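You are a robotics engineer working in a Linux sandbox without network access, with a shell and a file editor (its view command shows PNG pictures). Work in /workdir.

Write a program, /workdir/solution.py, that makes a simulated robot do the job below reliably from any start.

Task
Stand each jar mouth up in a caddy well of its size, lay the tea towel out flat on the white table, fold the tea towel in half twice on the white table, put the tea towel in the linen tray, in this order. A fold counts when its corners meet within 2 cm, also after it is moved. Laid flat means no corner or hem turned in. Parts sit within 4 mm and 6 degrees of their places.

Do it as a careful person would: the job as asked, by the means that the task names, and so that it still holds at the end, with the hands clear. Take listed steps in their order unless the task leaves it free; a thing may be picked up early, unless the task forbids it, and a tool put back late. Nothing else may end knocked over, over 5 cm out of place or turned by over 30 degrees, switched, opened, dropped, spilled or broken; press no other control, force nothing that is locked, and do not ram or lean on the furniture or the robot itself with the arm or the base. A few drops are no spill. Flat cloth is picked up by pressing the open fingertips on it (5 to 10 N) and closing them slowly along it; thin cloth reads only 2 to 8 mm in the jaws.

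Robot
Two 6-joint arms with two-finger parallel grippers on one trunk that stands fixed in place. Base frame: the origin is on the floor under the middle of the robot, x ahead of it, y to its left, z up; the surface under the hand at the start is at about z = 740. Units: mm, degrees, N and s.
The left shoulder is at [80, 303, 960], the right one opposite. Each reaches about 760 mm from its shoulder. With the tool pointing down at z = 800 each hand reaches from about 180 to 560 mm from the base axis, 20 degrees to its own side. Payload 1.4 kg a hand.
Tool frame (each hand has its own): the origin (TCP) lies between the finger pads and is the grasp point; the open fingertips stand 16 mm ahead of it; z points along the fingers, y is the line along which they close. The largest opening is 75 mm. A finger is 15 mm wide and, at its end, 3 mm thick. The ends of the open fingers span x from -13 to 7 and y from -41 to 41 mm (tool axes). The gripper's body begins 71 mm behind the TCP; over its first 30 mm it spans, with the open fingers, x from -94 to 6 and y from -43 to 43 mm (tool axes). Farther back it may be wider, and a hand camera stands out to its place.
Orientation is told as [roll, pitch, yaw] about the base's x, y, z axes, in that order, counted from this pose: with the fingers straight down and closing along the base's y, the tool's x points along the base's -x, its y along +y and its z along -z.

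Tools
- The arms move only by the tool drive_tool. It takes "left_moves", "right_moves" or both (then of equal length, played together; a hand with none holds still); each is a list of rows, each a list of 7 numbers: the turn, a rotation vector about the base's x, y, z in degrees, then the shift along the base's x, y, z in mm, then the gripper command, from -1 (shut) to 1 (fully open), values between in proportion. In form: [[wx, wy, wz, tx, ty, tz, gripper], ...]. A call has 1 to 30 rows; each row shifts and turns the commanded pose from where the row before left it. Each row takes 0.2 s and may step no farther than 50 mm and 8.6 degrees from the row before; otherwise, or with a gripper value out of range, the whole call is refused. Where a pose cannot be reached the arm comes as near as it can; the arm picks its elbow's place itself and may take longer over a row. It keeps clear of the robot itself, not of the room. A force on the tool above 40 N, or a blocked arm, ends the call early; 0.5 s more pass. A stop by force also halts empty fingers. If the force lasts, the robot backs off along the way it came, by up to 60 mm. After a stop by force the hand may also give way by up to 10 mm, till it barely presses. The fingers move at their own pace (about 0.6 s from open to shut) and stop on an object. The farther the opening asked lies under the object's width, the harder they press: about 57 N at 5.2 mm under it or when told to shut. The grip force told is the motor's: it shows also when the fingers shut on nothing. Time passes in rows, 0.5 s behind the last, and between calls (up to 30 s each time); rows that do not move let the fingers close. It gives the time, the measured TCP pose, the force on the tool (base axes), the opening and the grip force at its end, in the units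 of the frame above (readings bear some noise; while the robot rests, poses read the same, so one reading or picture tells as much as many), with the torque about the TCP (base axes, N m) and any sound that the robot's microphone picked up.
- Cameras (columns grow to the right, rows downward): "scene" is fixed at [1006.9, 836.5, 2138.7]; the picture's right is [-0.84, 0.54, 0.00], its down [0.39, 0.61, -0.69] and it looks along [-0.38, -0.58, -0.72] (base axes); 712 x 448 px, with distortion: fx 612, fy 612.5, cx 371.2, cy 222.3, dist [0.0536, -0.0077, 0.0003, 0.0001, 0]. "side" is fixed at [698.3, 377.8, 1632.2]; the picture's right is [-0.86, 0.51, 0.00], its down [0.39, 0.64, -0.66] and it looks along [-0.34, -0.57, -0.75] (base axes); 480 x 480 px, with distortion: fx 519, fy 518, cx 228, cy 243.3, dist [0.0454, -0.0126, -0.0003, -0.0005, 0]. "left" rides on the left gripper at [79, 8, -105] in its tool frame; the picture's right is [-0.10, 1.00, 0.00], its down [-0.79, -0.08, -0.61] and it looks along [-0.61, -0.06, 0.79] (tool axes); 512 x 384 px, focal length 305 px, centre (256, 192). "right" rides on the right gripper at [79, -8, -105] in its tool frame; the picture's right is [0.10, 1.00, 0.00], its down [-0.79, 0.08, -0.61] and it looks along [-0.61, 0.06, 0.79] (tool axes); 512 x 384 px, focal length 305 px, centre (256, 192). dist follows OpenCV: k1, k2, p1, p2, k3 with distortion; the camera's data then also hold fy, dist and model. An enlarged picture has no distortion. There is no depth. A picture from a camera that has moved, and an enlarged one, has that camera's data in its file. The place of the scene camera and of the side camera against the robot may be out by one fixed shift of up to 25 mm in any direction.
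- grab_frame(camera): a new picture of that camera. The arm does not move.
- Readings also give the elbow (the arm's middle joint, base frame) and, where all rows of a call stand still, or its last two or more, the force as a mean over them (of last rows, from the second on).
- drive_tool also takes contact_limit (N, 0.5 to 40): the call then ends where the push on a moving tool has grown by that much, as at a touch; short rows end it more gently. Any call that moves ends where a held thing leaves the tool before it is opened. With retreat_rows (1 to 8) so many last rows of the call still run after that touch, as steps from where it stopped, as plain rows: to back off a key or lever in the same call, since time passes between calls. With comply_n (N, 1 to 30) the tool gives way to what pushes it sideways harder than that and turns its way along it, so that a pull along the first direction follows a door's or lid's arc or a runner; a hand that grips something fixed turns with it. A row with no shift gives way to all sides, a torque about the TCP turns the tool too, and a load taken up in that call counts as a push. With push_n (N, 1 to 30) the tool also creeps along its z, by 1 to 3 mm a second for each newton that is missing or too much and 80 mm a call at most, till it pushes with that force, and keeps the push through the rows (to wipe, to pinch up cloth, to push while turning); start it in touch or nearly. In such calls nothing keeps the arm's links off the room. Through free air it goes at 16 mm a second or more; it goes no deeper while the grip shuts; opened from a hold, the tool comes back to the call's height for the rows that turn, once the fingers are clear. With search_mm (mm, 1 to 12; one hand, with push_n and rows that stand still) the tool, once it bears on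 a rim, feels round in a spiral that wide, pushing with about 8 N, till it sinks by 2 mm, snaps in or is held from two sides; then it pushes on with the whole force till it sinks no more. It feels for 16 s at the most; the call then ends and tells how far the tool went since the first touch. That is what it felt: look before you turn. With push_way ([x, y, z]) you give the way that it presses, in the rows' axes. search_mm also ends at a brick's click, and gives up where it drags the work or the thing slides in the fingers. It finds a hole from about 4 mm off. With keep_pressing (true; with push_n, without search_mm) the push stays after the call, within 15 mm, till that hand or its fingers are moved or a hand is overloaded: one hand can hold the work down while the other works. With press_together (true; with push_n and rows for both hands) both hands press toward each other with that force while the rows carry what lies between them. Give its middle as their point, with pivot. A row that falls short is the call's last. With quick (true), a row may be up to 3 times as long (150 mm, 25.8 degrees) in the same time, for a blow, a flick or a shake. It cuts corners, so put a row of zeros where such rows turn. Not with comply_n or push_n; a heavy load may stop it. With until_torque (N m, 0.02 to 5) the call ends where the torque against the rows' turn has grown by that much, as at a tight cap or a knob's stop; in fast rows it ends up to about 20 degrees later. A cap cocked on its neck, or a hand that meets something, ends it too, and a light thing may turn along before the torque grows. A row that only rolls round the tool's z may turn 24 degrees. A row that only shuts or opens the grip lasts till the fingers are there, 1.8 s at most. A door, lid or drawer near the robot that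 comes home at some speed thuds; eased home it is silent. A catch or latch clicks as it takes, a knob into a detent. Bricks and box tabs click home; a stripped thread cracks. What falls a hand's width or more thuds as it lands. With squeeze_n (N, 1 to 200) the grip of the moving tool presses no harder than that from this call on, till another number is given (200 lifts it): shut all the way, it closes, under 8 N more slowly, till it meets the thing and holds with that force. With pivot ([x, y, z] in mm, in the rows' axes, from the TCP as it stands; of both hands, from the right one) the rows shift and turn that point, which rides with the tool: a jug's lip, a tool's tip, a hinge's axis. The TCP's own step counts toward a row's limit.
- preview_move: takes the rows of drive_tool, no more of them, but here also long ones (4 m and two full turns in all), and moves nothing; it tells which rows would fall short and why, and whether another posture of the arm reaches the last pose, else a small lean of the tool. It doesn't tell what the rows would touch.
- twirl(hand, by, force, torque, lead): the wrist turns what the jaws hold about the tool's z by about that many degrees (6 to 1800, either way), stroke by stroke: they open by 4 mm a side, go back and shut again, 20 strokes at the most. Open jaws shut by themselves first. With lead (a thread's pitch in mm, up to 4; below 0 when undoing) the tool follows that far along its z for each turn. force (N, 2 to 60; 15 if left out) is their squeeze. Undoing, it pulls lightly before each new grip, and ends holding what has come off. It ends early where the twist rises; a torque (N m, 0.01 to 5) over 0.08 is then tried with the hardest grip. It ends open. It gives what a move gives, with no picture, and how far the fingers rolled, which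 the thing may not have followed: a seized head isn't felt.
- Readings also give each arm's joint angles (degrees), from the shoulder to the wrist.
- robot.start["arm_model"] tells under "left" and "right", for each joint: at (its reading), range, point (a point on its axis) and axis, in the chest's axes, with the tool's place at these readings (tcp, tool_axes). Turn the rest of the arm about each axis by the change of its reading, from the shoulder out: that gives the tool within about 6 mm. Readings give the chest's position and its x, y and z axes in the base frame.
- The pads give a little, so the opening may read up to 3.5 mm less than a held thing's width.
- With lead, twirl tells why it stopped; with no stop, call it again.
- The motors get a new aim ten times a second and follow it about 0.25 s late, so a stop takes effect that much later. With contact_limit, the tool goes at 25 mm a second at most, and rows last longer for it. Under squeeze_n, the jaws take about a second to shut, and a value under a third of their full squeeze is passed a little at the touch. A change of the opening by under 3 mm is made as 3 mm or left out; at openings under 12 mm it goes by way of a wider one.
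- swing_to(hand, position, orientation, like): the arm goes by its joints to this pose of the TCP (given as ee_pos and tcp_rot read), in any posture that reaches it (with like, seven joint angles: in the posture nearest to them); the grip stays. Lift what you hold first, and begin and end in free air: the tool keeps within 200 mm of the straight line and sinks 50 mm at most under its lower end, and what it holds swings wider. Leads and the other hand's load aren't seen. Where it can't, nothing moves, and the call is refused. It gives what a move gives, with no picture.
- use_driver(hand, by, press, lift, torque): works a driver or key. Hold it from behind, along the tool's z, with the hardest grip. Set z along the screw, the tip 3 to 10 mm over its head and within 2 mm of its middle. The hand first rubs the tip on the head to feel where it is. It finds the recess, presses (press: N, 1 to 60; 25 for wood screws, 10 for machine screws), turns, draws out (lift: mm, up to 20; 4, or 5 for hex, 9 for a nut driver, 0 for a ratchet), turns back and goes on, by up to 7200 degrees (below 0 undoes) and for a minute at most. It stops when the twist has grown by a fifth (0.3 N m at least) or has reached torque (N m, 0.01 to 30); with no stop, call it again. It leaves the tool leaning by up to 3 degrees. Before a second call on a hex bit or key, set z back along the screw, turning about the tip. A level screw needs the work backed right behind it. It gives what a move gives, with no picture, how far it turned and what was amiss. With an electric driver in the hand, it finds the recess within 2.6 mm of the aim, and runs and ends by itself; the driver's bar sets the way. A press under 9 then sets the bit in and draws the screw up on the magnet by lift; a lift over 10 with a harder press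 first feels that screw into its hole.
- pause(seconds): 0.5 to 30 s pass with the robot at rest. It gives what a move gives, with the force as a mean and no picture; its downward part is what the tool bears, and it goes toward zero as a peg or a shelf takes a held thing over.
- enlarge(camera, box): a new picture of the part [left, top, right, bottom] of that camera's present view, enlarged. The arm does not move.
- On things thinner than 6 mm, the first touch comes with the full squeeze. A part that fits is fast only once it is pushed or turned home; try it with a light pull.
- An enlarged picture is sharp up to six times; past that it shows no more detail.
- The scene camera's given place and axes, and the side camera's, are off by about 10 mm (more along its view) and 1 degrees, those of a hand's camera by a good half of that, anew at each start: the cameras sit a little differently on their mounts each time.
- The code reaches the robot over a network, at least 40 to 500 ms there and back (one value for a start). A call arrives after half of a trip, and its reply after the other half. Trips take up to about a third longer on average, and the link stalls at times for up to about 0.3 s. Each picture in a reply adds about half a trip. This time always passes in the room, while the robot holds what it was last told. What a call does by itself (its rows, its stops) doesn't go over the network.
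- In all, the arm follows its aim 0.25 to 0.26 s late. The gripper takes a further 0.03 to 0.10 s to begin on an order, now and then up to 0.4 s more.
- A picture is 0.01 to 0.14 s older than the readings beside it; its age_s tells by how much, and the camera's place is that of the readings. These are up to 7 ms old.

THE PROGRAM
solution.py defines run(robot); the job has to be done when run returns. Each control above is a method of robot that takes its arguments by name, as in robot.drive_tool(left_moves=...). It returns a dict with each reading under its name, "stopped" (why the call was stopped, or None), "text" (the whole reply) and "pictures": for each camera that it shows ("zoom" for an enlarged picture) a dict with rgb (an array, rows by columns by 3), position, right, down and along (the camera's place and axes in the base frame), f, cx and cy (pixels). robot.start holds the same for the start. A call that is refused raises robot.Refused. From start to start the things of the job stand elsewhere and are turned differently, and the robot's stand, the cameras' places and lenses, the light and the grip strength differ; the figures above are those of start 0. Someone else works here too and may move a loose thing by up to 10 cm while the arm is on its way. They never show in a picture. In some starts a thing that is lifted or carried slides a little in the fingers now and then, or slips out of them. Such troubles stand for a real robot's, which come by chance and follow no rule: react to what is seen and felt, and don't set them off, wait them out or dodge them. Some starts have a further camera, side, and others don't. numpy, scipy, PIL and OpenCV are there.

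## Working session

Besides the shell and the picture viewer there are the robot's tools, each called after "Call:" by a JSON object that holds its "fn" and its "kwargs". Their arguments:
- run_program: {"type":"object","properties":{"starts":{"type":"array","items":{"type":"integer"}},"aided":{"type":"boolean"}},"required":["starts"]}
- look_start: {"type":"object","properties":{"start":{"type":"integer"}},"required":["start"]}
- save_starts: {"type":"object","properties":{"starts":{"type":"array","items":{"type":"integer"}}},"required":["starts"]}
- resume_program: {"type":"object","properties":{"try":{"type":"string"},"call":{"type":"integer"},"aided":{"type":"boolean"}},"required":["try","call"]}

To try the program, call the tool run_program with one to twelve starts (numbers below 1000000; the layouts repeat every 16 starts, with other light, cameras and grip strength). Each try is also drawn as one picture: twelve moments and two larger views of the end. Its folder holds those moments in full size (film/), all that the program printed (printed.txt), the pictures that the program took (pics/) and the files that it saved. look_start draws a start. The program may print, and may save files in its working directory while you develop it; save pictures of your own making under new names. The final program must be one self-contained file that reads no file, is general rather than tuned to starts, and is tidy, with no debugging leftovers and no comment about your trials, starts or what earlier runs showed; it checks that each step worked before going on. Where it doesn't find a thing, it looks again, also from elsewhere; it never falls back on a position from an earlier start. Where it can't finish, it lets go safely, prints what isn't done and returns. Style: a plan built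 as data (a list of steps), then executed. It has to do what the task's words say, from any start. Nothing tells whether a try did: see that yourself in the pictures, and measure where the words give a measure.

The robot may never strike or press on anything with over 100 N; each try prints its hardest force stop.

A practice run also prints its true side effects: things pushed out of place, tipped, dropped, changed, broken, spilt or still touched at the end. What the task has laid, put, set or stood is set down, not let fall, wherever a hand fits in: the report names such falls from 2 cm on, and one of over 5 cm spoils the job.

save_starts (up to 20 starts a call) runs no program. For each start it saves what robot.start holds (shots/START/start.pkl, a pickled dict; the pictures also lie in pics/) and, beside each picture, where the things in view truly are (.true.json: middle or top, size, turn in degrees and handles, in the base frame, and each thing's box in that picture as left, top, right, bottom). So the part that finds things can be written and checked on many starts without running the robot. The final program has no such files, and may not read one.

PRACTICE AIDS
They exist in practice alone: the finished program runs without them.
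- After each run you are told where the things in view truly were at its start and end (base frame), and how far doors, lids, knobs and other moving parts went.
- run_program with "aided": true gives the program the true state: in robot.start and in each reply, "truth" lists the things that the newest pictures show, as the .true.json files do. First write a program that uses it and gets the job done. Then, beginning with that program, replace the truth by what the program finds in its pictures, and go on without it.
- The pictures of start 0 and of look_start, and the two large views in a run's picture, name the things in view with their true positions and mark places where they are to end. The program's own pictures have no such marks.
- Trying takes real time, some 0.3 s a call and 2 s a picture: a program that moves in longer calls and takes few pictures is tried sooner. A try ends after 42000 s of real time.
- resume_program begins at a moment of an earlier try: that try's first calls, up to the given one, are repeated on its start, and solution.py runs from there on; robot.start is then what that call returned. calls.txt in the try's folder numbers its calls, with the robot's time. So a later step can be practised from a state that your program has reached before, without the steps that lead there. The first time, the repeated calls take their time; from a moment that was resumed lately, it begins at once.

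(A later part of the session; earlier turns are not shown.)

```bash
cd /workdir && cat src/40_find.py src/60_jar_plan.py src/62_jar_move.py dev/harness.py dev/x_jars.py dev/lg.py
```

```text
# ---------------------------------------------------------------------------- finding rigid things

def find_round_holes(view):
    """Middles and radii of dark, wooden, round spots at the height of the caddy's top."""
    picture = blur(view.rgb, 0.8)
    red, warmth = picture[..., 0].copy(), (picture[..., 0] - picture[..., 2]) / (picture[..., 0] + 10)
    ring, holes = heading(np.arange(0, 2 * np.pi, 0.4)), []
    for level in range(40, 235, 10):
        contours, _ = cv2.findContours((red < level).astype(np.uint8), cv2.RETR_LIST, cv2.CHAIN_APPROX_NONE)
        for contour in contours:
            if not 24 <= len(contour) <= 900:
                continue
            outline = view.on_plane(contour[:, 0], CADDY_TOP)[:, :2]
            if not 30 < np.ptp(outline, axis=0).max() < 100:
                continue
            middle, (short, long), angle = cv2.fitEllipse(outline.astype(np.float32))
            if not (30 < short < 85 and long < 1.4 * short):
                continue
            roughness = norm((outline - middle) @ turn_about(2, angle * DEG)[:2, :2] / [short, long]).std() * 2
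            middle, radius = at_height(middle, CADDY_TOP), (short + long) / 4
            inner, outer = (view.project(middle + k * radius * ring) for k in (0.6, 1.22))
            if (roughness < 0.06 and np.median(sample(red, inner, 255)) < level
                    and np.median(sample(warmth, outer, 0)) > 0.2):
                holes.append((roughness, middle, radius))
    kept = []
    for _, middle, radius in sorted(holes, key=lambda hole: hole[0]):
        if all(norm(middle - other) > 25 for other, _ in kept):
            kept.append((middle, radius))
    return kept[:8]


def find_caddy(view):
    """The caddy's place as the view shows it, with the wells it was told by; or None."""
    holes, best = find_round_holes(view), None
    for first, last in itertools.permutations(range(len(holes)), 2):
        for i, j in ((0, 3), (0, 2), (1, 3)):
            step = (holes[last][0] - holes[first][0]) / (WELL_PLACES[j] - WELL_PLACES[i])
            scale, origin = norm(step), holes[first][0] - WELL_PLACES[i] * step
            wells, score = {}, -abs(np.log(scale))
            for well, (x, size) in enumerate(zip(WELL_PLACES, WELL_RADII)):
                for middle, radius in holes:
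                    misfit = norm(middle - origin - x * step) / 6 + abs(radius / scale - size) / 5
                    if misfit < 1.3:
                        wells[well], score = middle, score + 2 - misfit
            if 0.75 < scale < 1.33 and len(wells) >= 3 and (best is None or score > best[0]):
                best = (score, [origin[0], origin[1], bearing(step)], wells)
    return best and best[1:]


def align_to_wells(view, caddy, wells):
    """Shifts a view's pose till the caddy's wells lie where they were seen."""
    pixels = view.project(np.array(list(wells.values())))
    points = caddy.to_room(np.array([[WELL_PLACES[well], 0, CADDY_TOP] for well in wells]))
    solve_pose(view, points.repeat(2, 0), pixels.repeat(2, 0), np.tile(np.eye(2), (len(wells), 1)), 100)


class Grid:
    """A level square of cells, onto which pictures are mapped as if seen from above."""

    def __init__(self, middle, half, cell):
        self.cell, self.origin = cell, np.asarray(middle, float)[:2] - half
        steps = np.arange(0, 2 * half + cell / 2, cell)
        self.points = self.origin + np.stack(np.meshgrid(steps, steps), axis=-1)

    def map(self, view, image, z, outside=0.0):
        return sample(image, view.project(at_height(self.points, z)), outside)

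    def shown(self, view, z):
        """Which cells a view shows at height z."""
        return (self.map(view, view.unhidden(), z) > 0.9) & (view.depth(at_height(self.points, z)) > 50)

    def merge(self, views, z, feature):
        """The mean of a feature of the mapped pictures; steep views count most."""
        total = weight = 0.0
        for view in views:
            scale = self.cell * view.focal / max(view.position[2] - z, 200)
            colours = self.map(view, blur(view.rgb, max(0.6, 0.25 * scale)), z)
            steepness = unit(view.position - at_height(self.points, z))[..., 2]
            share = np.float32(cv2.erode(np.uint8(self.shown(view, z)), disc(2)) * steepness)
            total, weight = total + share * feature(colours), weight + share
        return total / (weight + 0.2)

    def to_room(self, cells):
        return self.origin + self.cell * np.asarray(cells, float)

    def to_cells(self, points):
        return (np.asarray(points)[..., :2] - self.origin) / self.cell


def best_rectangle(grid, evidence, half, allowed):
    """The score and place of the oblong whose sides have most `evidence(outward normal)`."""
    middle, size = (len(allowed) - 1) / 2, allowed.shape
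    reach, best = np.round(half / grid.cell).astype(int), (-np.inf, None)
    for degrees in np.arange(0, 180, grid.cell / half[0] / DEG):
        warp = cv2.getRotationMatrix2D((middle, middle), degrees, 1)
        axes, score = turn_about(2, degrees * DEG)[:2, :2], 0
        for axis, way in itertools.product((0, 1), (1, -1)):
            side = cv2.blur(cv2.warpAffine(evidence(np.float32(way * axes[:, axis])), warp, size),
                            tuple(np.roll([1, 2 * reach[1 - axis] - 3], axis).tolist()))
            score = score + np.sqrt(np.maximum(np.roll(side, -way * reach[axis], 1 - axis), 0)) / 4
        _, peak, _, cell = cv2.minMaxLoc(score * cv2.warpAffine(np.float32(allowed), warp, size))
        if peak > best[0]:
            best = (peak, [*grid.to_room(middle + axes @ (np.array(cell) - middle)), degrees * DEG])
    return best


def find_table(views, caddy):
    """The white table is the bright oblong that the caddy stands on or at."""
    def slope(colours):
        slopes = np.array(np.gradient(blur(np.log(colours[..., 1:].mean(axis=2) + 20), 0.8))[::-1])
        return slopes / (np.hypot(*slopes) + 0.04)

    grid = Grid(caddy.middle, 1150, 8)
    slopes = grid.merge(views, TABLE_Z, slope)
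    near_caddy = norm(grid.points - caddy.middle[:2]) < norm(TABLE_HALF) + 80
    return best_rectangle(grid, lambda normal: -np.tensordot(normal, slopes, 1), TABLE_HALF, near_caddy)


def find_tray(views, table, caddy):
    """The tray's walls show as a dark, colourless frame."""
    def dark_line(colours):
        shade = np.log(colours + 20)
        tint = shade[..., 2] - shade[..., 0]
        coloured = cv2.dilate(np.uint8(abs(tint - cv2.blur(tint, (41, 41))) > 0.2), disc(3))
        depth = cv2.morphologyEx(shade[..., 1], cv2.MORPH_BLACKHAT, disc(7))
        return np.clip(depth / 0.4 - 0.15, 0, 1) * (1 - coloured)

    grid = Grid(table.middle, 600, 4)
    lines = grid.merge(views, (TRAY_TOP + TRAY_FLOOR) / 2, dark_line)
    lines *= (table.outside(grid.points) < -4) & (caddy.outside(grid.points) > 25)
    return best_rectangle(grid, lambda normal: lines, TRAY_HALF - 2, table.outside(grid.points) < -30)


# ------------------------------------------------------------------------------- planning the jars

GRIP_LEANS, GRIP_YAWS = np.arange(-35, 71, 5) * DEG, np.arange(-104, 105, 8) * DEG
JAR_HOVER, WELL_FLOOR = 65.0, TABLE_Z + 6


@dataclass
class Transfer:
    """How a jar gets to a well or, with no well, to a better place on the table."""
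    jar: Jar
    well: int
    goal: np.ndarray
    arm: Arm
    lean: float
    pick_yaw: float
    place_yaw: float
    merit: float


def jar_opening(kind, spare):
    return min(2 * (kind.radius + spare), FULL_OPENING)


def jar_grip(arm, kind, foot, yaw, lean):
    """Joint angles that hold an upright jar by the top of its body, clear of the caddy's top."""
    tip_height = max(kind.shoulder - 26, CADDY_TOP - WELL_FLOOR + 4)
    height = tip_height + FINGERTIP[2] * np.cos(lean) + 3 * abs(np.sin(lean))
    return arm.inverse(foot + height[..., None] * UP, attitude(yaw, lean))


def well_foot(caddy, well):
    return caddy.to_room(np.array([WELL_PLACES[well], 0, WELL_FLOOR]))


def fits(jar, well):
    return 0 < WELL_RADII[well] - jar.kind.radius < 4


class JarPlanner:
    """Chooses the order, wells, arms and grips that keep farthest from everything else."""

    def __init__(self, station):
        self.arms, self.room = station.arms, station.room
        self.grips, self.gaps = cache(self.grips), cache(self.gaps)

    def grips(self, arm, kind, foot):
        """For every lean and yaw at a place: the yaws, the arm's balls and its fixed margin."""
        yaws = bearing(np.array(foot) - arm.base) + GRIP_YAWS
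        low, high = (jar_grip(arm, kind, foot + rise * UP, yaws, GRIP_LEANS[:, None]) for rise in (0, JAR_HOVER))
        opening, in_well = jar_opening(kind, 10), self.room.caddy.outside(foot) < 0
        margin = np.minimum(self.room.clearance(arm, low, opening, self.room.jars, lift=28 * in_well),
                            self.room.clearance(arm, high, opening, self.room.jars))
        slack = np.minimum(arm.slack(low), arm.slack(high)) / DEG
        return yaws, arm.balls(low, opening), np.minimum(margin - 5, np.where(slack > 0, 8 + 3 * slack, -50))

    def gaps(self, arm, kind, foot, other_kind, other_foot):
        centres, radii = self.grips(arm, kind, foot)[1]
        return (Jar(other_kind, np.array(other_foot)).distance(centres) - radii).min(axis=-1)

    def merits(self, arm, kind, foot, others):
        margin = np.min([self.grips(arm, kind, foot)[2]]
                        + [self.gaps(arm, kind, foot, *other) for other in others], axis=0)
        return np.minimum(margin, 12 + margin / 5).clip(max=17) - 2 * GRIP_YAWS ** 2

    def transfer(self, feet, jar, well=None, goal=None):
        goal = goal or tuple(well_foot(self.room.caddy, well))
        others, options = [(other.kind, foot) for other, foot in feet.items() if other is not jar], []
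        for arm in self.arms:
            pick, place = (self.merits(arm, jar.kind, foot, others) for foot in (feet[jar], goal))
            merit = np.minimum(pick.max(axis=1), place.max(axis=1)) - 4 * abs(GRIP_LEANS - 20 * DEG)
            lean = merit.argmax()
            options.append(Transfer(jar, well, np.array(goal), arm, GRIP_LEANS[lean],
                                    self.grips(arm, jar.kind, feet[jar])[0][pick[lean].argmax()],
                                    self.grips(arm, jar.kind, goal)[0][place[lean].argmax()], merit[lean]))
        return max(options, key=lambda option: option.merit)

    def best_order(self, feet, jars, wells):
        """The best series of transfers and its cost, which is high where a margin is thin."""
        best = (np.inf if jars else 0.0, [])
        for jar, well in itertools.product(jars, wells):
            if fits(jar, well):
                first = self.transfer(feet, jar, well)
                cost, rest = self.best_order({**feet, jar: tuple(first.goal)}, [j for j in jars if j is not jar],
                                             [w for w in wells if w != well])
                cost += np.exp(-max(first.merit, -8) / 4) * (1 + 0.01 * len(jars))
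                best = min(best, (cost, [first] + rest), key=lambda option: option[0])
        return best

    def way_round(self, feet, jar, wells):
        """A transfer to the free spot of the table from which a jar best gets to a well."""
        spots = at_height(self.room.table.middle, TABLE_Z) + square_steps(480, 80)
        spots = spots[(self.room.table.outside(spots) < -70) & (self.room.free_space(spots, [jar]) > 65)
                      & (self.room.from_towel(spots) > 50) & (norm(spots - self.room.caddy.middle) < 450)]

        def merit(first):
            moved = {**feet, jar: tuple(first.goal)}
            return min(first.merit, max(self.transfer(moved, jar, well).merit for well in wells if fits(jar, well)))

        return max((self.transfer(feet, jar, goal=tuple(spot)) for spot in spots), key=merit, default=None)

    def next_transfer(self):
        jars = self.room.jars
        feet = {jar: tuple(jar.foot) for jar in jars}
        wells = [well for well in range(len(WELL_PLACES)) if all(jar.well != well for jar in jars)]
        order = self.best_order(feet, [jar for jar in jars if jar.well is None], wells)[1]
        if not order:
            raise Trouble("the jars do not match the free wells")
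        worst = min(order, key=lambda transfer: transfer.merit)
        if worst.merit < 3:
            detour = self.way_round(feet, worst.jar, wells)
            if detour and detour.merit > max(worst.merit, -3) and norm(detour.goal - worst.jar.foot) > 30:
                return detour
        if order[0].merit < -3:
            raise Trouble(f"no grip on a {order[0].jar.kind.name} jar keeps clear")
        return order[0]


# --------------------------------------------------------------------------------- moving the jars

CARRY_Z = CADDY_TOP + 7
LOCAL_SPREAD = np.array([6, 6, 1.5, 0.25 * DEG, 0.25 * DEG, 1.0 * DEG])


def straight(arm, start, goal):
    """A joint path along which the tool goes straight from one posture to another."""
    (here, axes), (there, goal_axes) = arm.forward(start), arm.forward(goal)
    shares = np.linspace(0, 1, int(norm(there - here) / 10) + 3)[:, None]
    return arm.inverse(here + shares * (there - here), from_rotvec(shares * to_rotvec(goal_axes @ axes.T)) @ axes)


def as_seen(view, landmark, point, reach_mm):
    """Where a point of a landmark lies for the arm that took this view, or None."""
    position, axes = view.position, view.axes
    match = match_outline(view, landmark, reach_mm * view.scale(point))
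    view.refresh()
    if match is None:
        return None
    seen_from, seen_axes, root = landmark.to_room(match[1]), landmark.axes @ match[2], match[3]
    gap = np.concatenate([position - seen_from, to_rotvec(axes @ seen_axes.T)])
    change = -np.linalg.solve(root[:, :6].T @ root[:, :6] + np.diag(LOCAL_SPREAD ** -2),
                              root[:, :6].T @ (root[:, :6] @ gap + root[:, 6]))
    return position + from_rotvec(-change[3:]) @ (point - position - change[:3])


class JarMove:
    """Takes one jar from the table to its well."""

    def __init__(self, station, transfer):
        self.station, self.rig, self.room = station, station.rig, station.room
        self.plan, self.arm, self.jar, self.kind = transfer, transfer.arm, transfer.jar, transfer.jar.kind
        self.camera = station.cameras[self.arm.name]
        self.held = None

    def grip(self, foot, yaw):
        if self.held is None:
            return jar_grip(self.arm, self.kind, foot, yaw, self.plan.lean)
        tool = attitude(yaw, self.held[1])
        return self.arm.inverse(foot - tool @ self.held[0], tool)

    @property
    def foot(self):
        position, tool = self.arm.pose
        return position + tool @ self.held[0]

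    def move(self, foot, yaw, speed=0.4, within=None, **options):
        goal = self.grip(foot, yaw)
        self.rig.follow({self.arm: straight(self.arm, self.arm.joints, goal)}, speed, **options)
        if within:
            self.rig.settle({self.arm: goal}, within, self.held[0] if self.held else FINGERTIP)

    def sight_jar(self, reach):
        foot, contrast = fit_jar([self.station.look(self.camera)], self.kind, self.jar.foot, reach, 0.8)
        if contrast < 0.05:
            raise Trouble(f"a {self.kind.name} jar is not where it was")
        self.jar.foot = foot

    def pick(self):
        arm, jar, yaw = self.arm, self.jar, self.plan.pick_yaw
        self.station.park(self.rig.other(arm))
        arm.opening = jar_opening(self.kind, 10)
        self.station.travel(arm, self.grip(jar.foot + JAR_HOVER * UP, yaw), rest=2)
        self.sight_jar(15)
        self.move(jar.foot + 45 * UP, yaw, within=2)
        self.move(jar.foot, yaw, speed=0.3, within=1.5)
        self.sight_jar(6)
        self.rig.settle({arm: self.grip(jar.foot, yaw)})
        self.rig.set_jaws({arm: 2 * self.kind.radius - 14})
        if abs(arm.width - 2 * self.kind.radius + 1.5) > 4:
            raise Trouble(f"the fingers did not close on the {self.kind.name} jar")
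        self.sight_jar(6)
        position, tool = arm.pose
        self.held = ((jar.foot - position) @ tool, np.arctan2(-tool[2, 0], -tool[2, 2]))

    def carry(self):
        """Takes the jar to its goal round the other jars, and over them only if it must."""
        arm, random = self.arm, self.station.random
        start, goal = np.append(self.foot[:2], self.plan.pick_yaw), np.append(self.plan.goal[:2], self.plan.place_yaw)
        ways = [np.linspace(start, goal, 4) + np.pad(random.normal(0, spread, (2, 3)) * [1, 1, 0.004], ((1, 1), (0, 0)))
                for spread in np.linspace(0, 130, 150)]
        for z, way in itertools.product((CARRY_Z, CARRY_Z + 35, CARRY_Z + 75), ways):
            way = resample(way, np.arange(4), np.linspace(0, 3, 46))
            feet = at_height(way, z)
            path = self.grip(feet, way[:, 2])
            gaps = np.minimum(self.station.clearance(arm, path, arm.width, [self.jar]),
                              self.room.free_space(feet + (self.kind.radius + 8) * (z > CARRY_Z) * UP,
                                                   [self.jar, self.room.caddy, self.room.tray]) - self.kind.radius)
            needed = np.minimum(gaps[0] + 0.1 * norm(feet - feet[0]), gaps[-1] + 0.1 * norm(feet - feet[-1]))
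            if (arm.slack(path) > -2 * DEG).all() and (gaps > np.minimum(needed - 2, 14)).all():
                self.move(feet[0], self.plan.pick_yaw, speed=0.3)
                self.rig.follow({arm: path}, speed=0.45)
                return
        raise Trouble(f"there is no clear way for the {self.kind.name} jar")

    def release(self):
        arm = self.arm
        self.rig.set_jaws({arm: jar_opening(self.kind, 8)})
        self.rig.resync(arm)
        position, tool = arm.pose
        self.rig.follow({arm: straight(arm, arm.joints, arm.inverse(position + JAR_HOVER * UP, tool))}, 0.3)


import sys,os,time,pickle,traceback,resource
np.set_printoptions(precision=2,suppress=True,linewidth=200)
class Spy:
    def __init__(s,robot):
        s.robot=robot; s.start=robot.start; s.Refused=robot.Refused; s.t0=time.time(); s.n=0; s.time=0; s.truth=robot.start.get('truth'); s.known={t['name']:t for t in s.truth or []}
        s.f=open('log.pk','wb'); s.note('start',{},robot.start)
    def note(s,name,k,r):
        r=dict(r); r['pictures']={c:dict(p,rgb=cv2.imencode('.png',p['rgb'],[cv2.IMWRITE_PNG_COMPRESSION,1])[1]) for c,p in r.get('pictures',{}).items()}
        pickle.dump((name,k,r),s.f); s.f.flush()
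    def __getattr__(s,name):
        def call(**k):
            r=getattr(s.robot,name)(**k); s.n+=1; s.time=r.get('time',s.time); s.truth=r.get('truth') or s.truth; s.last=r; s.known.update({t['name']:t for t in s.truth or []})
            s.note(name,k,r); return r
        return call
    def thing(s,n): return [t for t in s.truth or [] if n in t['name']]
def say(*a):
    print('[%d %.0fs r%.0f c%.0f]'%(SPY.n,SPY.time,time.time()-SPY.t0,time.process_time()),*a,flush=True)
def startno(): return int(os.getcwd().split('start')[-1].split('_')[0])
def trace(name,show=lambda r,*a,**k:r,owner=None):
    f=getattr(owner,name) if owner else globals()[name]
    def g(*a,**k):
        try: r=f(*a,**k)
        except Trouble as e: say(name,'TROUBLE',e); raise
        t=show(r,*a,**k)
        if t is not ...: say(name,t)
        return r
    if owner: setattr(owner,name,g)
    else: globals()[name]=g
real_run=globals().get('run')
def run(robot):
    global SPY
    SPY=Spy(robot); sys.stdout=open('out.txt','w')
    try: experiment(SPY)
    except Exception: print(traceback.format_exc())
    say('END maxrss',resource.getrusage(resource.RUSAGE_SELF).ru_maxrss//1024)
def dump(obj,name):
    import types
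    m=types.ModuleType('sol'); sys.modules['sol']=m
    for k,v in list(globals().items()):
        if isinstance(v,type) and v.__module__ in('<run_path>','__main__','sol'): v.__module__='sol'; setattr(m,k,v)
    pickle.dump(obj,open(name,'wb'))
def save(st,name):
    r=st.rig.robot; st.rig.robot=None; dump((st,SPY.known),name+'.pk'); st.rig.robot=r; say('SAVED',name,'after call',SPY.n)
def truth_map(st,robot):
    tt=[t for t in robot.known.values() if t['name']=='white table'][0]; T=Landmark.table([*tt['top'][:2],tt['yaw']*DEG])
    return lambda p: st.room.table.to_room(T.to_own(np.array(p,float)))
def jar_truth(robot,st,m):
    f=truth_map(st,robot); js=robot.thing('washed'); c=robot.known['jar caddy']
    if not js: return None
    t=min(js,key=lambda t:norm(f(t['centre'])-m.arm.pose[0])); C=Landmark.caddy([*c['centre'][:2],(c['yaw']+90)*DEG])
    return (C.to_own(np.array(t['centre']))-[WELL_PLACES[m.plan.well or 0],0,m.kind.height/2])@C.axes.T,t['tilt']
def experiment(robot):
    st=Station(robot)
    trace('sight_caddy',lambda r,s,v:(r,v and v.camera.name,v and round(v.focal)))
    trace('find_table'); trace('find_tray'); trace('fit_jar',lambda r,v,k,f,*a:(k.name,r[0][:2],(r[0]-f)[:2],round(r[1],3)))
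    views=survey(st)
    for a in st.arms: say(a.name,a.offset/DEG,a.mount_error[:3],a.mount_error[3:]/DEG,'rms',st.calibration.misses.std())
    save(st,'survey')
    f=truth_map(st,robot)
    for j in st.room.jars: say('jar',j.kind.name,j.foot,min([j.foot-f(t['centre']) for t in robot.start['truth'] if 'washed' in t['name']],key=norm)[:2])
    while any(j.well is None for j in st.room.jars):
        t=JarPlanner(st).next_transfer(); say('PLAN',t.jar.kind.name,t.jar.foot,t.well,t.arm.name,np.array([t.lean,t.pick_yaw,t.place_yaw])/DEG,t.merit)
        m=JarMove(st,t); arm=m.arm; m.pick(); say('picked',arm.width,arm.grip_force,m.held[0],m.held[1]/DEG)
        m.carry(); yaw=t.place_yaw; goal=at_height(t.goal,CADDY_TOP)
        for reach in (8,4):
            m.move(goal+5*UP,yaw,within=0.8)
            w=as_seen(st.look(m.camera),st.room.caddy,at_height(t.goal,CADDY_TOP),8)
            if w is not None: goal=w
            say('well',w is not None and w-at_height(t.goal,CADDY_TOP),'foot-well',m.foot-goal,'truth',jar_truth(robot,st,m),arm.width)
        m.move(goal-9*UP,yaw,speed=0.1,rest=2); st.look(m.camera)
        say('lowered',m.foot-goal,'truth',jar_truth(robot,st,m),arm.force)
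        if (m.foot-goal)[2]>-4:
            r=st.rig.send({arm:[arm.aim]*5},push_n=6,push_way=[0,0,-1],search_mm=5); say([l for l in r['text'].split('\n') if not l.startswith(('left_','right_','chest','truth'))]); st.look(m.camera)
            say('searched',m.foot-goal,'truth',jar_truth(robot,st,m),arm.force)
            if (m.foot-goal)[2]>-6: raise Trouble('stuck')
        else:
            m.move(at_height(m.foot,WELL_FLOOR-3),yaw,speed=0.15,press=2,rest=2); st.look(m.camera)
            say('seated',m.foot-goal,'truth',jar_truth(robot,st,m),arm.force)
        m.release(); t.jar.foot,t.jar.well=t.goal,t.well; st.look(m.camera); say('released truth',jar_truth(robot,st,m))
    st.park(); save(st,'jars')
import pickle,cv2,numpy as np,glob,sys
sys.path.insert(0,'/workdir/dev')
np.set_printoptions(precision=2,suppress=True,linewidth=200)
def load(run,decode=True):
    out=[]
    with open(f'/workdir/runs/{run}/log.pk','rb') as f:
        while True:
            try: n,k,r=pickle.load(f)
            except EOFError: break
            if decode:
                for p in r['pictures'].values(): p['rgb']=cv2.imdecode(p['rgb'],1)
            out.append((n,k,r))
    return out
def state(run):
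    import sol
    S=pickle.load(open(f'/workdir/runs/{run}/state.pk','rb'))
    for vs in S[1:]:
        for v in vs:
            if not hasattr(v,'filled'): v.filled=(v.rgb.max(2)>0).astype(np.uint8) if not v.camera.arm else np.ones(v.rgb.shape[:2],np.uint8)
            v.refresh()
    return S
def to_mine(st,n):
    """rigid map truth->my frame from the caddy"""
    import truth,sol
    c=truth.things(n%16)[0]; T=sol.Landmark.caddy([*c['centre'][:2],np.radians(c['yaw']+90)])
    a=sol.bearing(st.room.caddy.middle)-sol.bearing(T.middle); R=sol.turn_about(2,a); d=st.room.caddy.middle-R@T.middle
    return lambda p:R@np.array(p,float)+d, a
ALL=[0,1,2,3,4,5,6,8,10,11,13,15]
def logviews(run,st):
    """all pictures of a run as Views under st's calibration"""
    import sol
    out={}
    for i,(n,k,r) in enumerate(load(run)):
        if 'left_ee_pos' in r:
            for a in st.arms:
                old=a.read; a.take(r); a.sense=np.where(abs(a.read-old)>0.002,np.sign(a.read-old),a.sense)
        if n in('grab_frame','enlarge'): out[i]=sol.View(st.cameras[k['camera']],list(r['pictures'].values())[0],st.arms); out[i].truth=r.get('truth')
    return out
```

```bash
cd /workdir && cat dev/o.sh dev/mont.py build.py; bash dev/o.sh 007 "2 7 12" "sight_caddy" 220
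```

```text
#!/bin/bash
# o.sh RUN "starts" [grep -v pattern] [width]
for n in $2; do echo "== $n"; grep -v "${3:-zzzz}" /workdir/runs/$1_start$n/out.txt | sed 's/np.float64//g; s/np.float32//g; s/array//g; s/  */ /g; s/ r[0-9]* c[0-9]*\]/]/' | cut -c1-${4:-170}; done
import cv2,numpy as np,sys
def mont(ims,cols,out,h=384):
    ims=[cv2.imread(i) if isinstance(i,str) else i for i in ims]
    ims=[cv2.resize(i,(round(i.shape[1]*h/i.shape[0]),h),interpolation=cv2.INTER_AREA) for i in ims]
    rows=[np.hstack(ims[k:k+cols]) for k in range(0,len(ims),cols)]
    W=max(r.shape[1] for r in rows)
    cv2.imwrite(out,np.vstack([np.pad(r,((0,0),(0,W-r.shape[1]),(0,0))) for r in rows]))
if __name__=='__main__':
    mont(sys.argv[3:],int(sys.argv[1]),'/workdir/view/a.png',int(sys.argv[2]))
import glob,sys
s=''.join(open(f).read() for f in sorted(glob.glob('/workdir/src/*.py'))).rstrip()+'\n'
open('/workdir/dev/sol.py','w').write(s)
if len(sys.argv)>1:
    s+='\n\n'+open('/workdir/dev/harness.py').read()+'\n'+open('/workdir/dev/'+sys.argv[1]).read()
open('/workdir/solution.py','w').write(s)
compile(s,'solution.py','exec'); print(len(s.split('\n')),'lines')
== 2
[40 87s] find_table (0.7925143837928772, [(494.36191331281304), (-32.27044775181082), (1.5827956989247314)])
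[49 112s] find_tray (0.8541602492332458, [(394.40578475722475), (-354.07584208351085), (0.03187250996015936)])
[49 112s] fit_jar ('small', ([280.9 , 153.45]), ([0.75, 0.25]), (0.204))
[49 112s] fit_jar ('small', ([611.4, 176.2]), ([-0.75, -1. ]), (0.174))
[49 112s] fit_jar ('small', ([509.15, -20.05]), ([-5. , -1.25]), (0.035))
[49 112s] fit_jar ('small', ([445.65, -59.05]), ([ 1.5 , -0.25]), (0.038))
[49 112s] fit_jar ('small', ([431.65, -70.8 ]), ([1.5, 2. ]), (0.034))
[49 112s] fit_jar ('large', ([370.4 , 167.95]), ([0.25, 0.75]), (0.152))
[49 112s] fit_jar ('large', ([709.9 , 230.45]), ([-0.25, -0.75]), (0.102))
[49 112s] fit_jar ('large', ([438.15, -62.3 ]), ([ 4. , -5.5]), (0.014))
[49 112s] fit_jar ('large', ([267.65, 127.7 ]), ([-0.5, 0.5]), (0.03))
[49 112s] fit_jar ('large', ([468.9 , -27.05]), ([ 0.75, -0.25]), (0.025))
[49 112s] left [ 1.38 0.15 -0.05 0.53 1.47 -3.14] [ 5.8 4.18 -9.04] [ 0.39 -0.36 -0.13] rms 0.9668626518476051
[49 112s] right [ 0.66 -0.78 -0.23 -0.97 0.03 -2.69] [ 3.86 4.2 -7.24] [-0.03 0.35 -0.01] rms 0.9668626518476051
[49 112s] SAVED survey after call 49
[49 112s] jar small [280.9 153.45 740. ] [ 0.33 -2.77]
[49 112s] jar small [611.4 176.2 740. ] [ 0.16 -0.3 ]
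[49 112s] jar large [370.4 167.95 740. ] [ 1.06 -0.96]
[49 112s] jar large [709.9 230.45 740. ] [ 0.68 -0.91]
[49 112s] PLAN small [611.4 176.2 740. ] 0 left [ 25. -12.65 6.53] 16.650934149601134
[52 132s] fit_jar ('small', ([604.15, 177.45]), ([-7.25, 1.25]), (0.208))
[58 141s] fit_jar ('small', ([599.4, 179.7]), ([-4.75, 2.25]), (0.083))
[64 149s] fit_jar ('small', ([603.15, 178.2 ]), ([ 3.75, -1.5 ]), (0.083))
[64 149s] picked 40.3 54.0 [18.89 0.94 46.14] 25.37336342438179
[72 163s] well False foot-well [2.71 0.6 6.84] truth (([ 14.42, -12.59, 780. ]), 2) 39.8
[78 171s] well False foot-well [0.2 0.08 4.43] truth (([ 11.42, -12.59, 777. ]), 1) 39.8
[80 174s] lowered [-1.18 -0.1 0.38] truth (([ 9.42, -13.59, 774. ]), 2) [-1.8 -0.1 7.9]
[81 192s] ['time: 191.6', "left joints allow a turn about the tool's z of: [120.0, -120.0]", 'the left tool went since the first touch: [-0.3, 0.3, -0.7]']
[82 192s] searched [1.51 0.32 0.44] truth (([ 11.42, -12.59, 774. ]), 4) [ 2.5 -0.7 5.5]
Traceback (most recent call last):
 File "solution.py", line 1589, in run
 try: experiment(SPY)
 ~~~~~~~~~~^^^^^
 File "solution.py", line 1632, in experiment
 if (m.foot-goal)[2]>-6: raise Trouble('stuck')
 ^^^^^^^^^^^^^^^^^^^^^^
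sol.Trouble: stuck

[82 192s] END maxrss 187
== 7
[40 72s] find_table (0.6644495129585266, [(494.9841305544095), (-79.70096862968296), (1.6)])
[48 93s] find_tray (0.7692551612854004, [(405.2212018828409), (-398.66851437913203), (0.03187250996015936)])
[48 93s] fit_jar ('small', ([261.1, 154.1]), ([ 0.25, -0.25]), (0.201))
[48 93s] fit_jar ('small', ([434.85, 239.35]), ([ 0., -1.]), (0.199))
[48 93s] fit_jar ('small', ([326.1 , 52.35]), ([ 5.25, -6. ]), (0.039))
[48 93s] fit_jar ('small', ([559.85, 131.85]), ([-5. , -0.5]), (0.035))
[48 93s] fit_jar ('small', ([456.1 , -58.65]), ([-0.75, -3. ]), (0.027))
[48 93s] fit_jar ('large', ([332.6, 56.6]), ([-0.25, 0.25]), (0.204))
[48 93s] fit_jar ('large', ([551.6, 131.6]), ([-1.25, -0.75]), (0.153))
[48 93s] fit_jar ('large', ([ 764.85, -434.65]), ([ 2., -5.]), (0.01))
[48 93s] fit_jar ('large', ([428.6 , -88.15]), ([-0.25, -0.5 ]), (0.019))
[48 93s] fit_jar ('large', ([ 431.85, -189.65]), ([-1., 2.]), (0.014))
[48 93s] left [ 1.29 -0.67 0.59 1.02 -0.55 -0.3 ] [ 0.33 -5.57 -3.41] [-0.24 -0.27 0.01] rms 0.9720193078947292
[48 93s] right [ 1.55 -0.4 -0.01 -2.3 1.02 0.53] [ 0.3 -0.36 -0.42] [0.43 0.07 0.11] rms 0.9720193078947292
[48 93s] SAVED survey after call 48
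[48 93s] jar large [332.6 56.6 740. ] [-0.13 -1.77]
[48 93s] jar small [261.1 154.1 740. ] [ 0.45 -2.07]
[48 93s] jar small [434.85 239.35 740. ] [-0.25 -1.29]
[48 93s] jar large [551.6 131.6 740. ] [ 0.07 -0.61]
[48 93s] PLAN large [332.6 56.6 740. ] 3 left [ 20. -41.76 18.67] 17.0
[51 112s] fit_jar ('large', ([331.1, 56.6]), ([-1.5, 0. ]), (0.228))
[56 117s] fit_jar ('large', ([338.6 , 49.35]), ([ 7.5 , -7.25]), (0.137))
[60 121s] fit_jar ('large', ([339.1 , 50.35]), ([0.5, 1. ]), (0.12))
[60 121s] picked 54.0 52.1 [20.82 0.6 58.41] 19.657129546639304
[68 134s] well [-1.71 -0.61 -0.89] foot-well [2.09 1.22 5.72] truth (([ -7.65, -1.84, 781. ]), 1) 54.0
[72 138s] well [-4.06 -2.3 0.52] foot-well [2.47 1.66 3.45] truth (([ -9.65, -1.84, 780. ]), 1) 54.0
[74 140s] lowered [ 1.66 1.86 -4.99] truth (([-12.65, -2.84, 773. ]), 4) [ 1. -1. 6.4]
[76 143s] seated [ 25.9 10.72 -14.64] truth (([ 1.35, 1.16, 765. ]), 21) [0.8 1.1 9.8]
[80 147s] released truth (([ 12.35, 6.16, 749. ]), 61)
[80 147s] PLAN small [261.1 154.1 740. ] 0 left [-20. -35.96 45.59] 13.583616721085892
[82 152s] fit_jar ('small', ([260.6, 154.1]), ([-0.5, 0. ]), (0.2))
[90 160s] fit_jar ('small', ([260.1, 154.1]), ([-0.5, 0. ]), (0.159))
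[95 165s] fit_jar ('small', ([261.85, 153.6 ]), ([ 1.75, -0.5 ]), (0.185))
[95 165s] picked 40.3 51.8 [-18.68 0.98 44.78] -20.16456946489743
[102 178s] well [-1.26 0.07 0.75] foot-well [1.08 0.48 3.69] truth (([ 0.99, 1.21, 779. ]), 1) 40.0
[106 181s] well [-0.99 -0.22 0.25] foot-well [-0.47 -0.17 5.62] truth (([ -1.01, 0.21, 780. ]), 1) 40.0
[108 184s] lowered [-1.68 -0.87 -6.32] truth (([ -1.01, 0.21, 769. ]), 1) [-0.3 1.4 5.5]
[110 186s] seated [-2.38 -1.13 -9.26] truth (([ -1.01, 0.21, 769. ]), 2) [ 4.1 5.3 24.9]
[114 192s] released truth (([ -1.01, 0.21, 750. ]), 0)
[114 192s] PLAN small [434.85 239.35 740. ] 1 left [ 5. -9.19 47.95] 15.328945973080222
[116 195s] fit_jar ('small', ([433.35, 239.35]), ([-1.5, 0. ]), (0.286))
[121 201s] fit_jar ('small', ([433.1 , 239.35]), ([-0.25, 0. ]), (0.264))
[123 202s] fit_jar ('small', ([433.35, 241.6 ]), ([0.25, 2.25]), (0.219))
[123 202s] picked 40.0 51.2 [ 3.92 1.86 48.13] 4.913582465504024
[131 214s] well [-0.81 -0.55 0.73] foot-well [3.32 0.61 5.06] truth (([ 4.5 , 0.98, 779. ]), 1) 40.0
[137 220s] well [-0.74 -0.92 0.8 ] foot-well [-3.18 -1.99 4.64] truth (([ -1.5 , -1.02, 778. ]), 1) 40.0
[139 222s] lowered [-7.44 -3.52 -0.55] truth (([ -4.5 , -2.02, 774. ]), 1) [-1.8 -0.3 15.4]
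[140 239s] ['time: 239.3', "left joints allow a turn about the tool's z of: [160.0, -90.0]", 'the left tool went since the first touch: [-0.3, -3.2, 0.3]']
[141 239s] searched [-6.96 -6.76 0.41] truth (([ -5.5 , -5.02, 774. ]), 1) [1.7 2.1 6.6]
Traceback (most recent call last):
 File "solution.py", line 1589, in run
 try: experiment(SPY)
 ~~~~~~~~~~^^^^^
 File "solution.py", line 1632, in experiment
 if (m.foot-goal)[2]>-6: raise Trouble('stuck')
 ^^^^^^^^^^^^^^^^^^^^^^
sol.Trouble: stuck

[141 239s] END maxrss 188
== 12
[41 74s] find_table (0.6229524612426758, [(444.8933438703973), (-37.643665715748966), (1.5827956989247314)])
[49 96s] find_tray (0.7385655045509338, [(336.9331443812088), (-357.23528564110916), (0.0)])
[49 96s] fit_jar ('small', ([241.43, 313.51]), ([0.5 , 0.75]), (0.227))
[49 96s] fit_jar ('small', ([348.93, 236.26]), ([ 0. , -0.5]), (0.176))
[49 96s] fit_jar ('small', ([201.93, 275.01]), ([1. , 0.25]), (0.052))
[49 96s] fit_jar ('small', ([182.18, 184.01]), ([-0.75, 5.25]), (0.026))
[49 96s] fit_jar ('small', ([330.18, -62.49]), ([1.25, 4.75]), (0.032))
[49 96s] fit_jar ('large', ([590.93, 134.76]), ([0., 0.]), (0.185))
[49 96s] fit_jar ('large', ([210.68, 228.76]), ([-0.25, 0. ]), (0.154))
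[49 96s] fit_jar ('large', ([356.68, -86.99]), ([-0.25, -1.75]), (0.013))
[49 96s] fit_jar ('large', ([ 229.93, -283.49]), ([ 5. , -2.25]), (0.033))
[49 96s] fit_jar ('large', ([ 224.43, -231.24]), ([-0.5, 6. ]), (0.022))
[49 96s] left [-0.49 -0.23 0.08 1.55 -2.32 4.42] [ 1.98 -1.61 5.7 ] [-0.28 0.3 -0. ] rms 0.9332085353193456
[49 96s] right [ 1.1 -0.1 -0.49 0.31 2.18 -1.31] [-11.46 8.34 7.71] [ 0.48 0.36 -0.22] rms 0.9332085353193456
[49 96s] SAVED survey after call 49
[49 96s] jar small [241.43 313.51 740. ] [ 0.46 -0.14]
[49 96s] jar large [590.93 134.76 740. ] [ 0.94 -0.87]
[49 96s] jar small [348.93 236.26 740. ] [1.51 0.01]
[49 96s] jar large [210.68 228.76 740. ] [ 0.23 -0.71]
[49 96s] PLAN small [241.43 313.51 740. ] 1 left [-20. 52.26 -54.41] 10.741221845100142
[52 116s] fit_jar ('small', ([239.18, 316.01]), ([-2.25, 2.5 ]), (0.313))
[57 122s] fit_jar ('small', ([239.93, 317.01]), ([0.75, 1. ]), (0.264))
[60 125s] fit_jar ('small', ([241.18, 315.76]), ([ 1.25, -1.25]), (0.27))
[60 125s] picked 41.1 54.9 [-15.81 -1.32 44.73] -19.968619997687142
[69 141s] well [-3.09 1.25 -0.12] foot-well [ 3.84 -1.24 5.13] truth (([ 3.18, -1.55, 782. ]), 1) 41.1
[75 147s] well [-2.95 1.41 -0.22] foot-well [-1.51 0.53 8.25] truth (([ -1.82, 0.45, 786. ]), 1) 41.1
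[77 150s] lowered [ 0.75 -0.52 -9.49] truth (([ 1.18, -0.55, 768. ]), 1) [ 0.2 -1.1 0.8]
[79 152s] seated [ 1.17 -0.43 -28.33] truth (([ 1.18, -1.55, 750. ]), 1) [ 0.8 -0.1 4. ]
[83 157s] released truth (([ 1.18, -0.55, 750. ]), 0)
[83 157s] PLAN small [348.93 236.26 740. ] 0 left [ 20. -52.44 20.08] 15.962025555028616
[85 161s] fit_jar ('small', ([344.43, 236.76]), ([-4.5, 0.5]), (0.346))
[88 165s] fit_jar ('small', ([347.93, 233.76]), ([ 3.5, -3. ]), (0.243))
[94 171s] fit_jar ('small', ([348.18, 231.76]), ([ 0.25, -2. ]), (0.189))
[94 171s] picked 40.3 55.2 [16.62 -0.79 45.7 ] 20.446457045791114
[103 187s] well [-2.78 0.5 -0.2 ] foot-well [ 4.38 -0.36 6.41] truth (([ -3.68, -4.72, 783. ]), 1) 40.3
[109 193s] well [-2.39 0.28 0.5 ] foot-well [1.66 1.82 5.41] truth (([ -6.68, -2.72, 782. ]), 1) 40.3
[111 196s] lowered [-3.18 0.97 -4.3 ] truth (([ -9.68, -4.72, 774. ]), 0) [-0.1 0.1 4.6]
[113 198s] seated [ 19.3 7.42 -13.67] truth (([ 5.32, -0.72, 767. ]), 27) [ 1.6 -0.6 6.9]
[117 203s] released truth (([ 6.32, 4.28, 757. ]), 50)
[117 203s] PLAN large [210.68 228.76 740. ] 3 left [-20. -1.3 -8.19] 12.051745407107523
[119 207s] fit_jar ('large', ([208.93, 231.26]), ([-1.75, 2.5 ]), (0.315))
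[125 214s] fit_jar ('large', ([209.68, 232.01]), ([0.75, 0.75]), (0.338))
[128 217s] fit_jar ('large', ([210.68, 230.51]), ([ 1. , -1.5]), (0.289))
[128 217s] picked 53.6 55.1 [-20.82 -2.2 58.84] -19.749130294694396
[136 229s] well [-3.31 2.05 -0.3 ] foot-well [ 2.83 -2.15 3.46] truth (([ -0.41, -0.82, 779. ]), 0) 53.6
[139 232s] well [-2.89 1.8 -2.5 ] foot-well [-0.92 0.79 7.39] truth (([ -4.41, 2.18, 781. ]), 0) 53.6
[141 234s] lowered [ 0.46 -1.13 -5.09] truth (([ -1.41, 0.18, 769. ]), 0) [0.2 0. 4.9]
[143 237s] seated [ 1.34 0.18 -7.73] truth (([ -2.41, 0.18, 769. ]), 1) [ 1.9 -0.9 14.8]
[147 242s] released truth (([ 3.59, -6.82, 759. ]), 13)
[147 242s] PLAN large [590.93 134.76 740. ] 2 left [ 25. -17.29 13.8 ] 16.10108345974656
[149 245s] fit_jar ('large', ([583.93, 136.01]), ([-7. , 1.25]), (0.213))
[154 252s] fit_jar ('large', ([576.43, 143.01]), ([-7.5, 7. ]), (0.114))
[160 258s] fit_jar ('large', ([579.93, 141.01]), ([ 3.5, -2. ]), (0.14))
[160 258s] picked 54.0 54.8 [23.34 -0.9 60.63] 25.00293934398678
[168 271s] well False foot-well [ 1.57 -1.57 5.78] truth (([ 31.22, -66.05, 777. ]), 1) 54.0
[172 275s] well False foot-well [-0.36 0.42 4.63] truth (([ 29.22, -64.05, 775. ]), 1) 54.0
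[174 277s] lowered [ -6.12 -1.15 -12.98] truth (([ 25.22, -65.05, 758. ]), 2) [ 0.3 -1. 0. ]
[176 280s] seated [-13.8 -2.92 -30.13] truth (([ 17.22, -68.05, 741. ]), 2) [-2.9 -0.2 11.2]
[180 285s] released truth (([ 17.22, -69.05, 740. ]), 0)
[181 288s] SAVED jars after call 181
[181 288s] END maxrss 187
```

```bash
cd /workdir && cat > dev/t16.py <<'E'
import lg,sol,pickle,numpy as np,cv2,sys
from sol import *
from mont import mont
ims=[]
for n,idx in ((2,(52,58,64,72)),(7,(51,56,60,68)),(12,(85,88,94,103))):
    st,known=pickle.load(open(f'/workdir/runs/007_start{n}/survey.pk','rb'))
    V=lg.logviews(f'007_start{n}',st)
    for i in idx: ims.append(V[i].rgb[...,::-1].copy())
mont(ims,4,'/workdir/view/a.png',384)
E
cd dev && python3 t16.py
```

```text
(no output)
```

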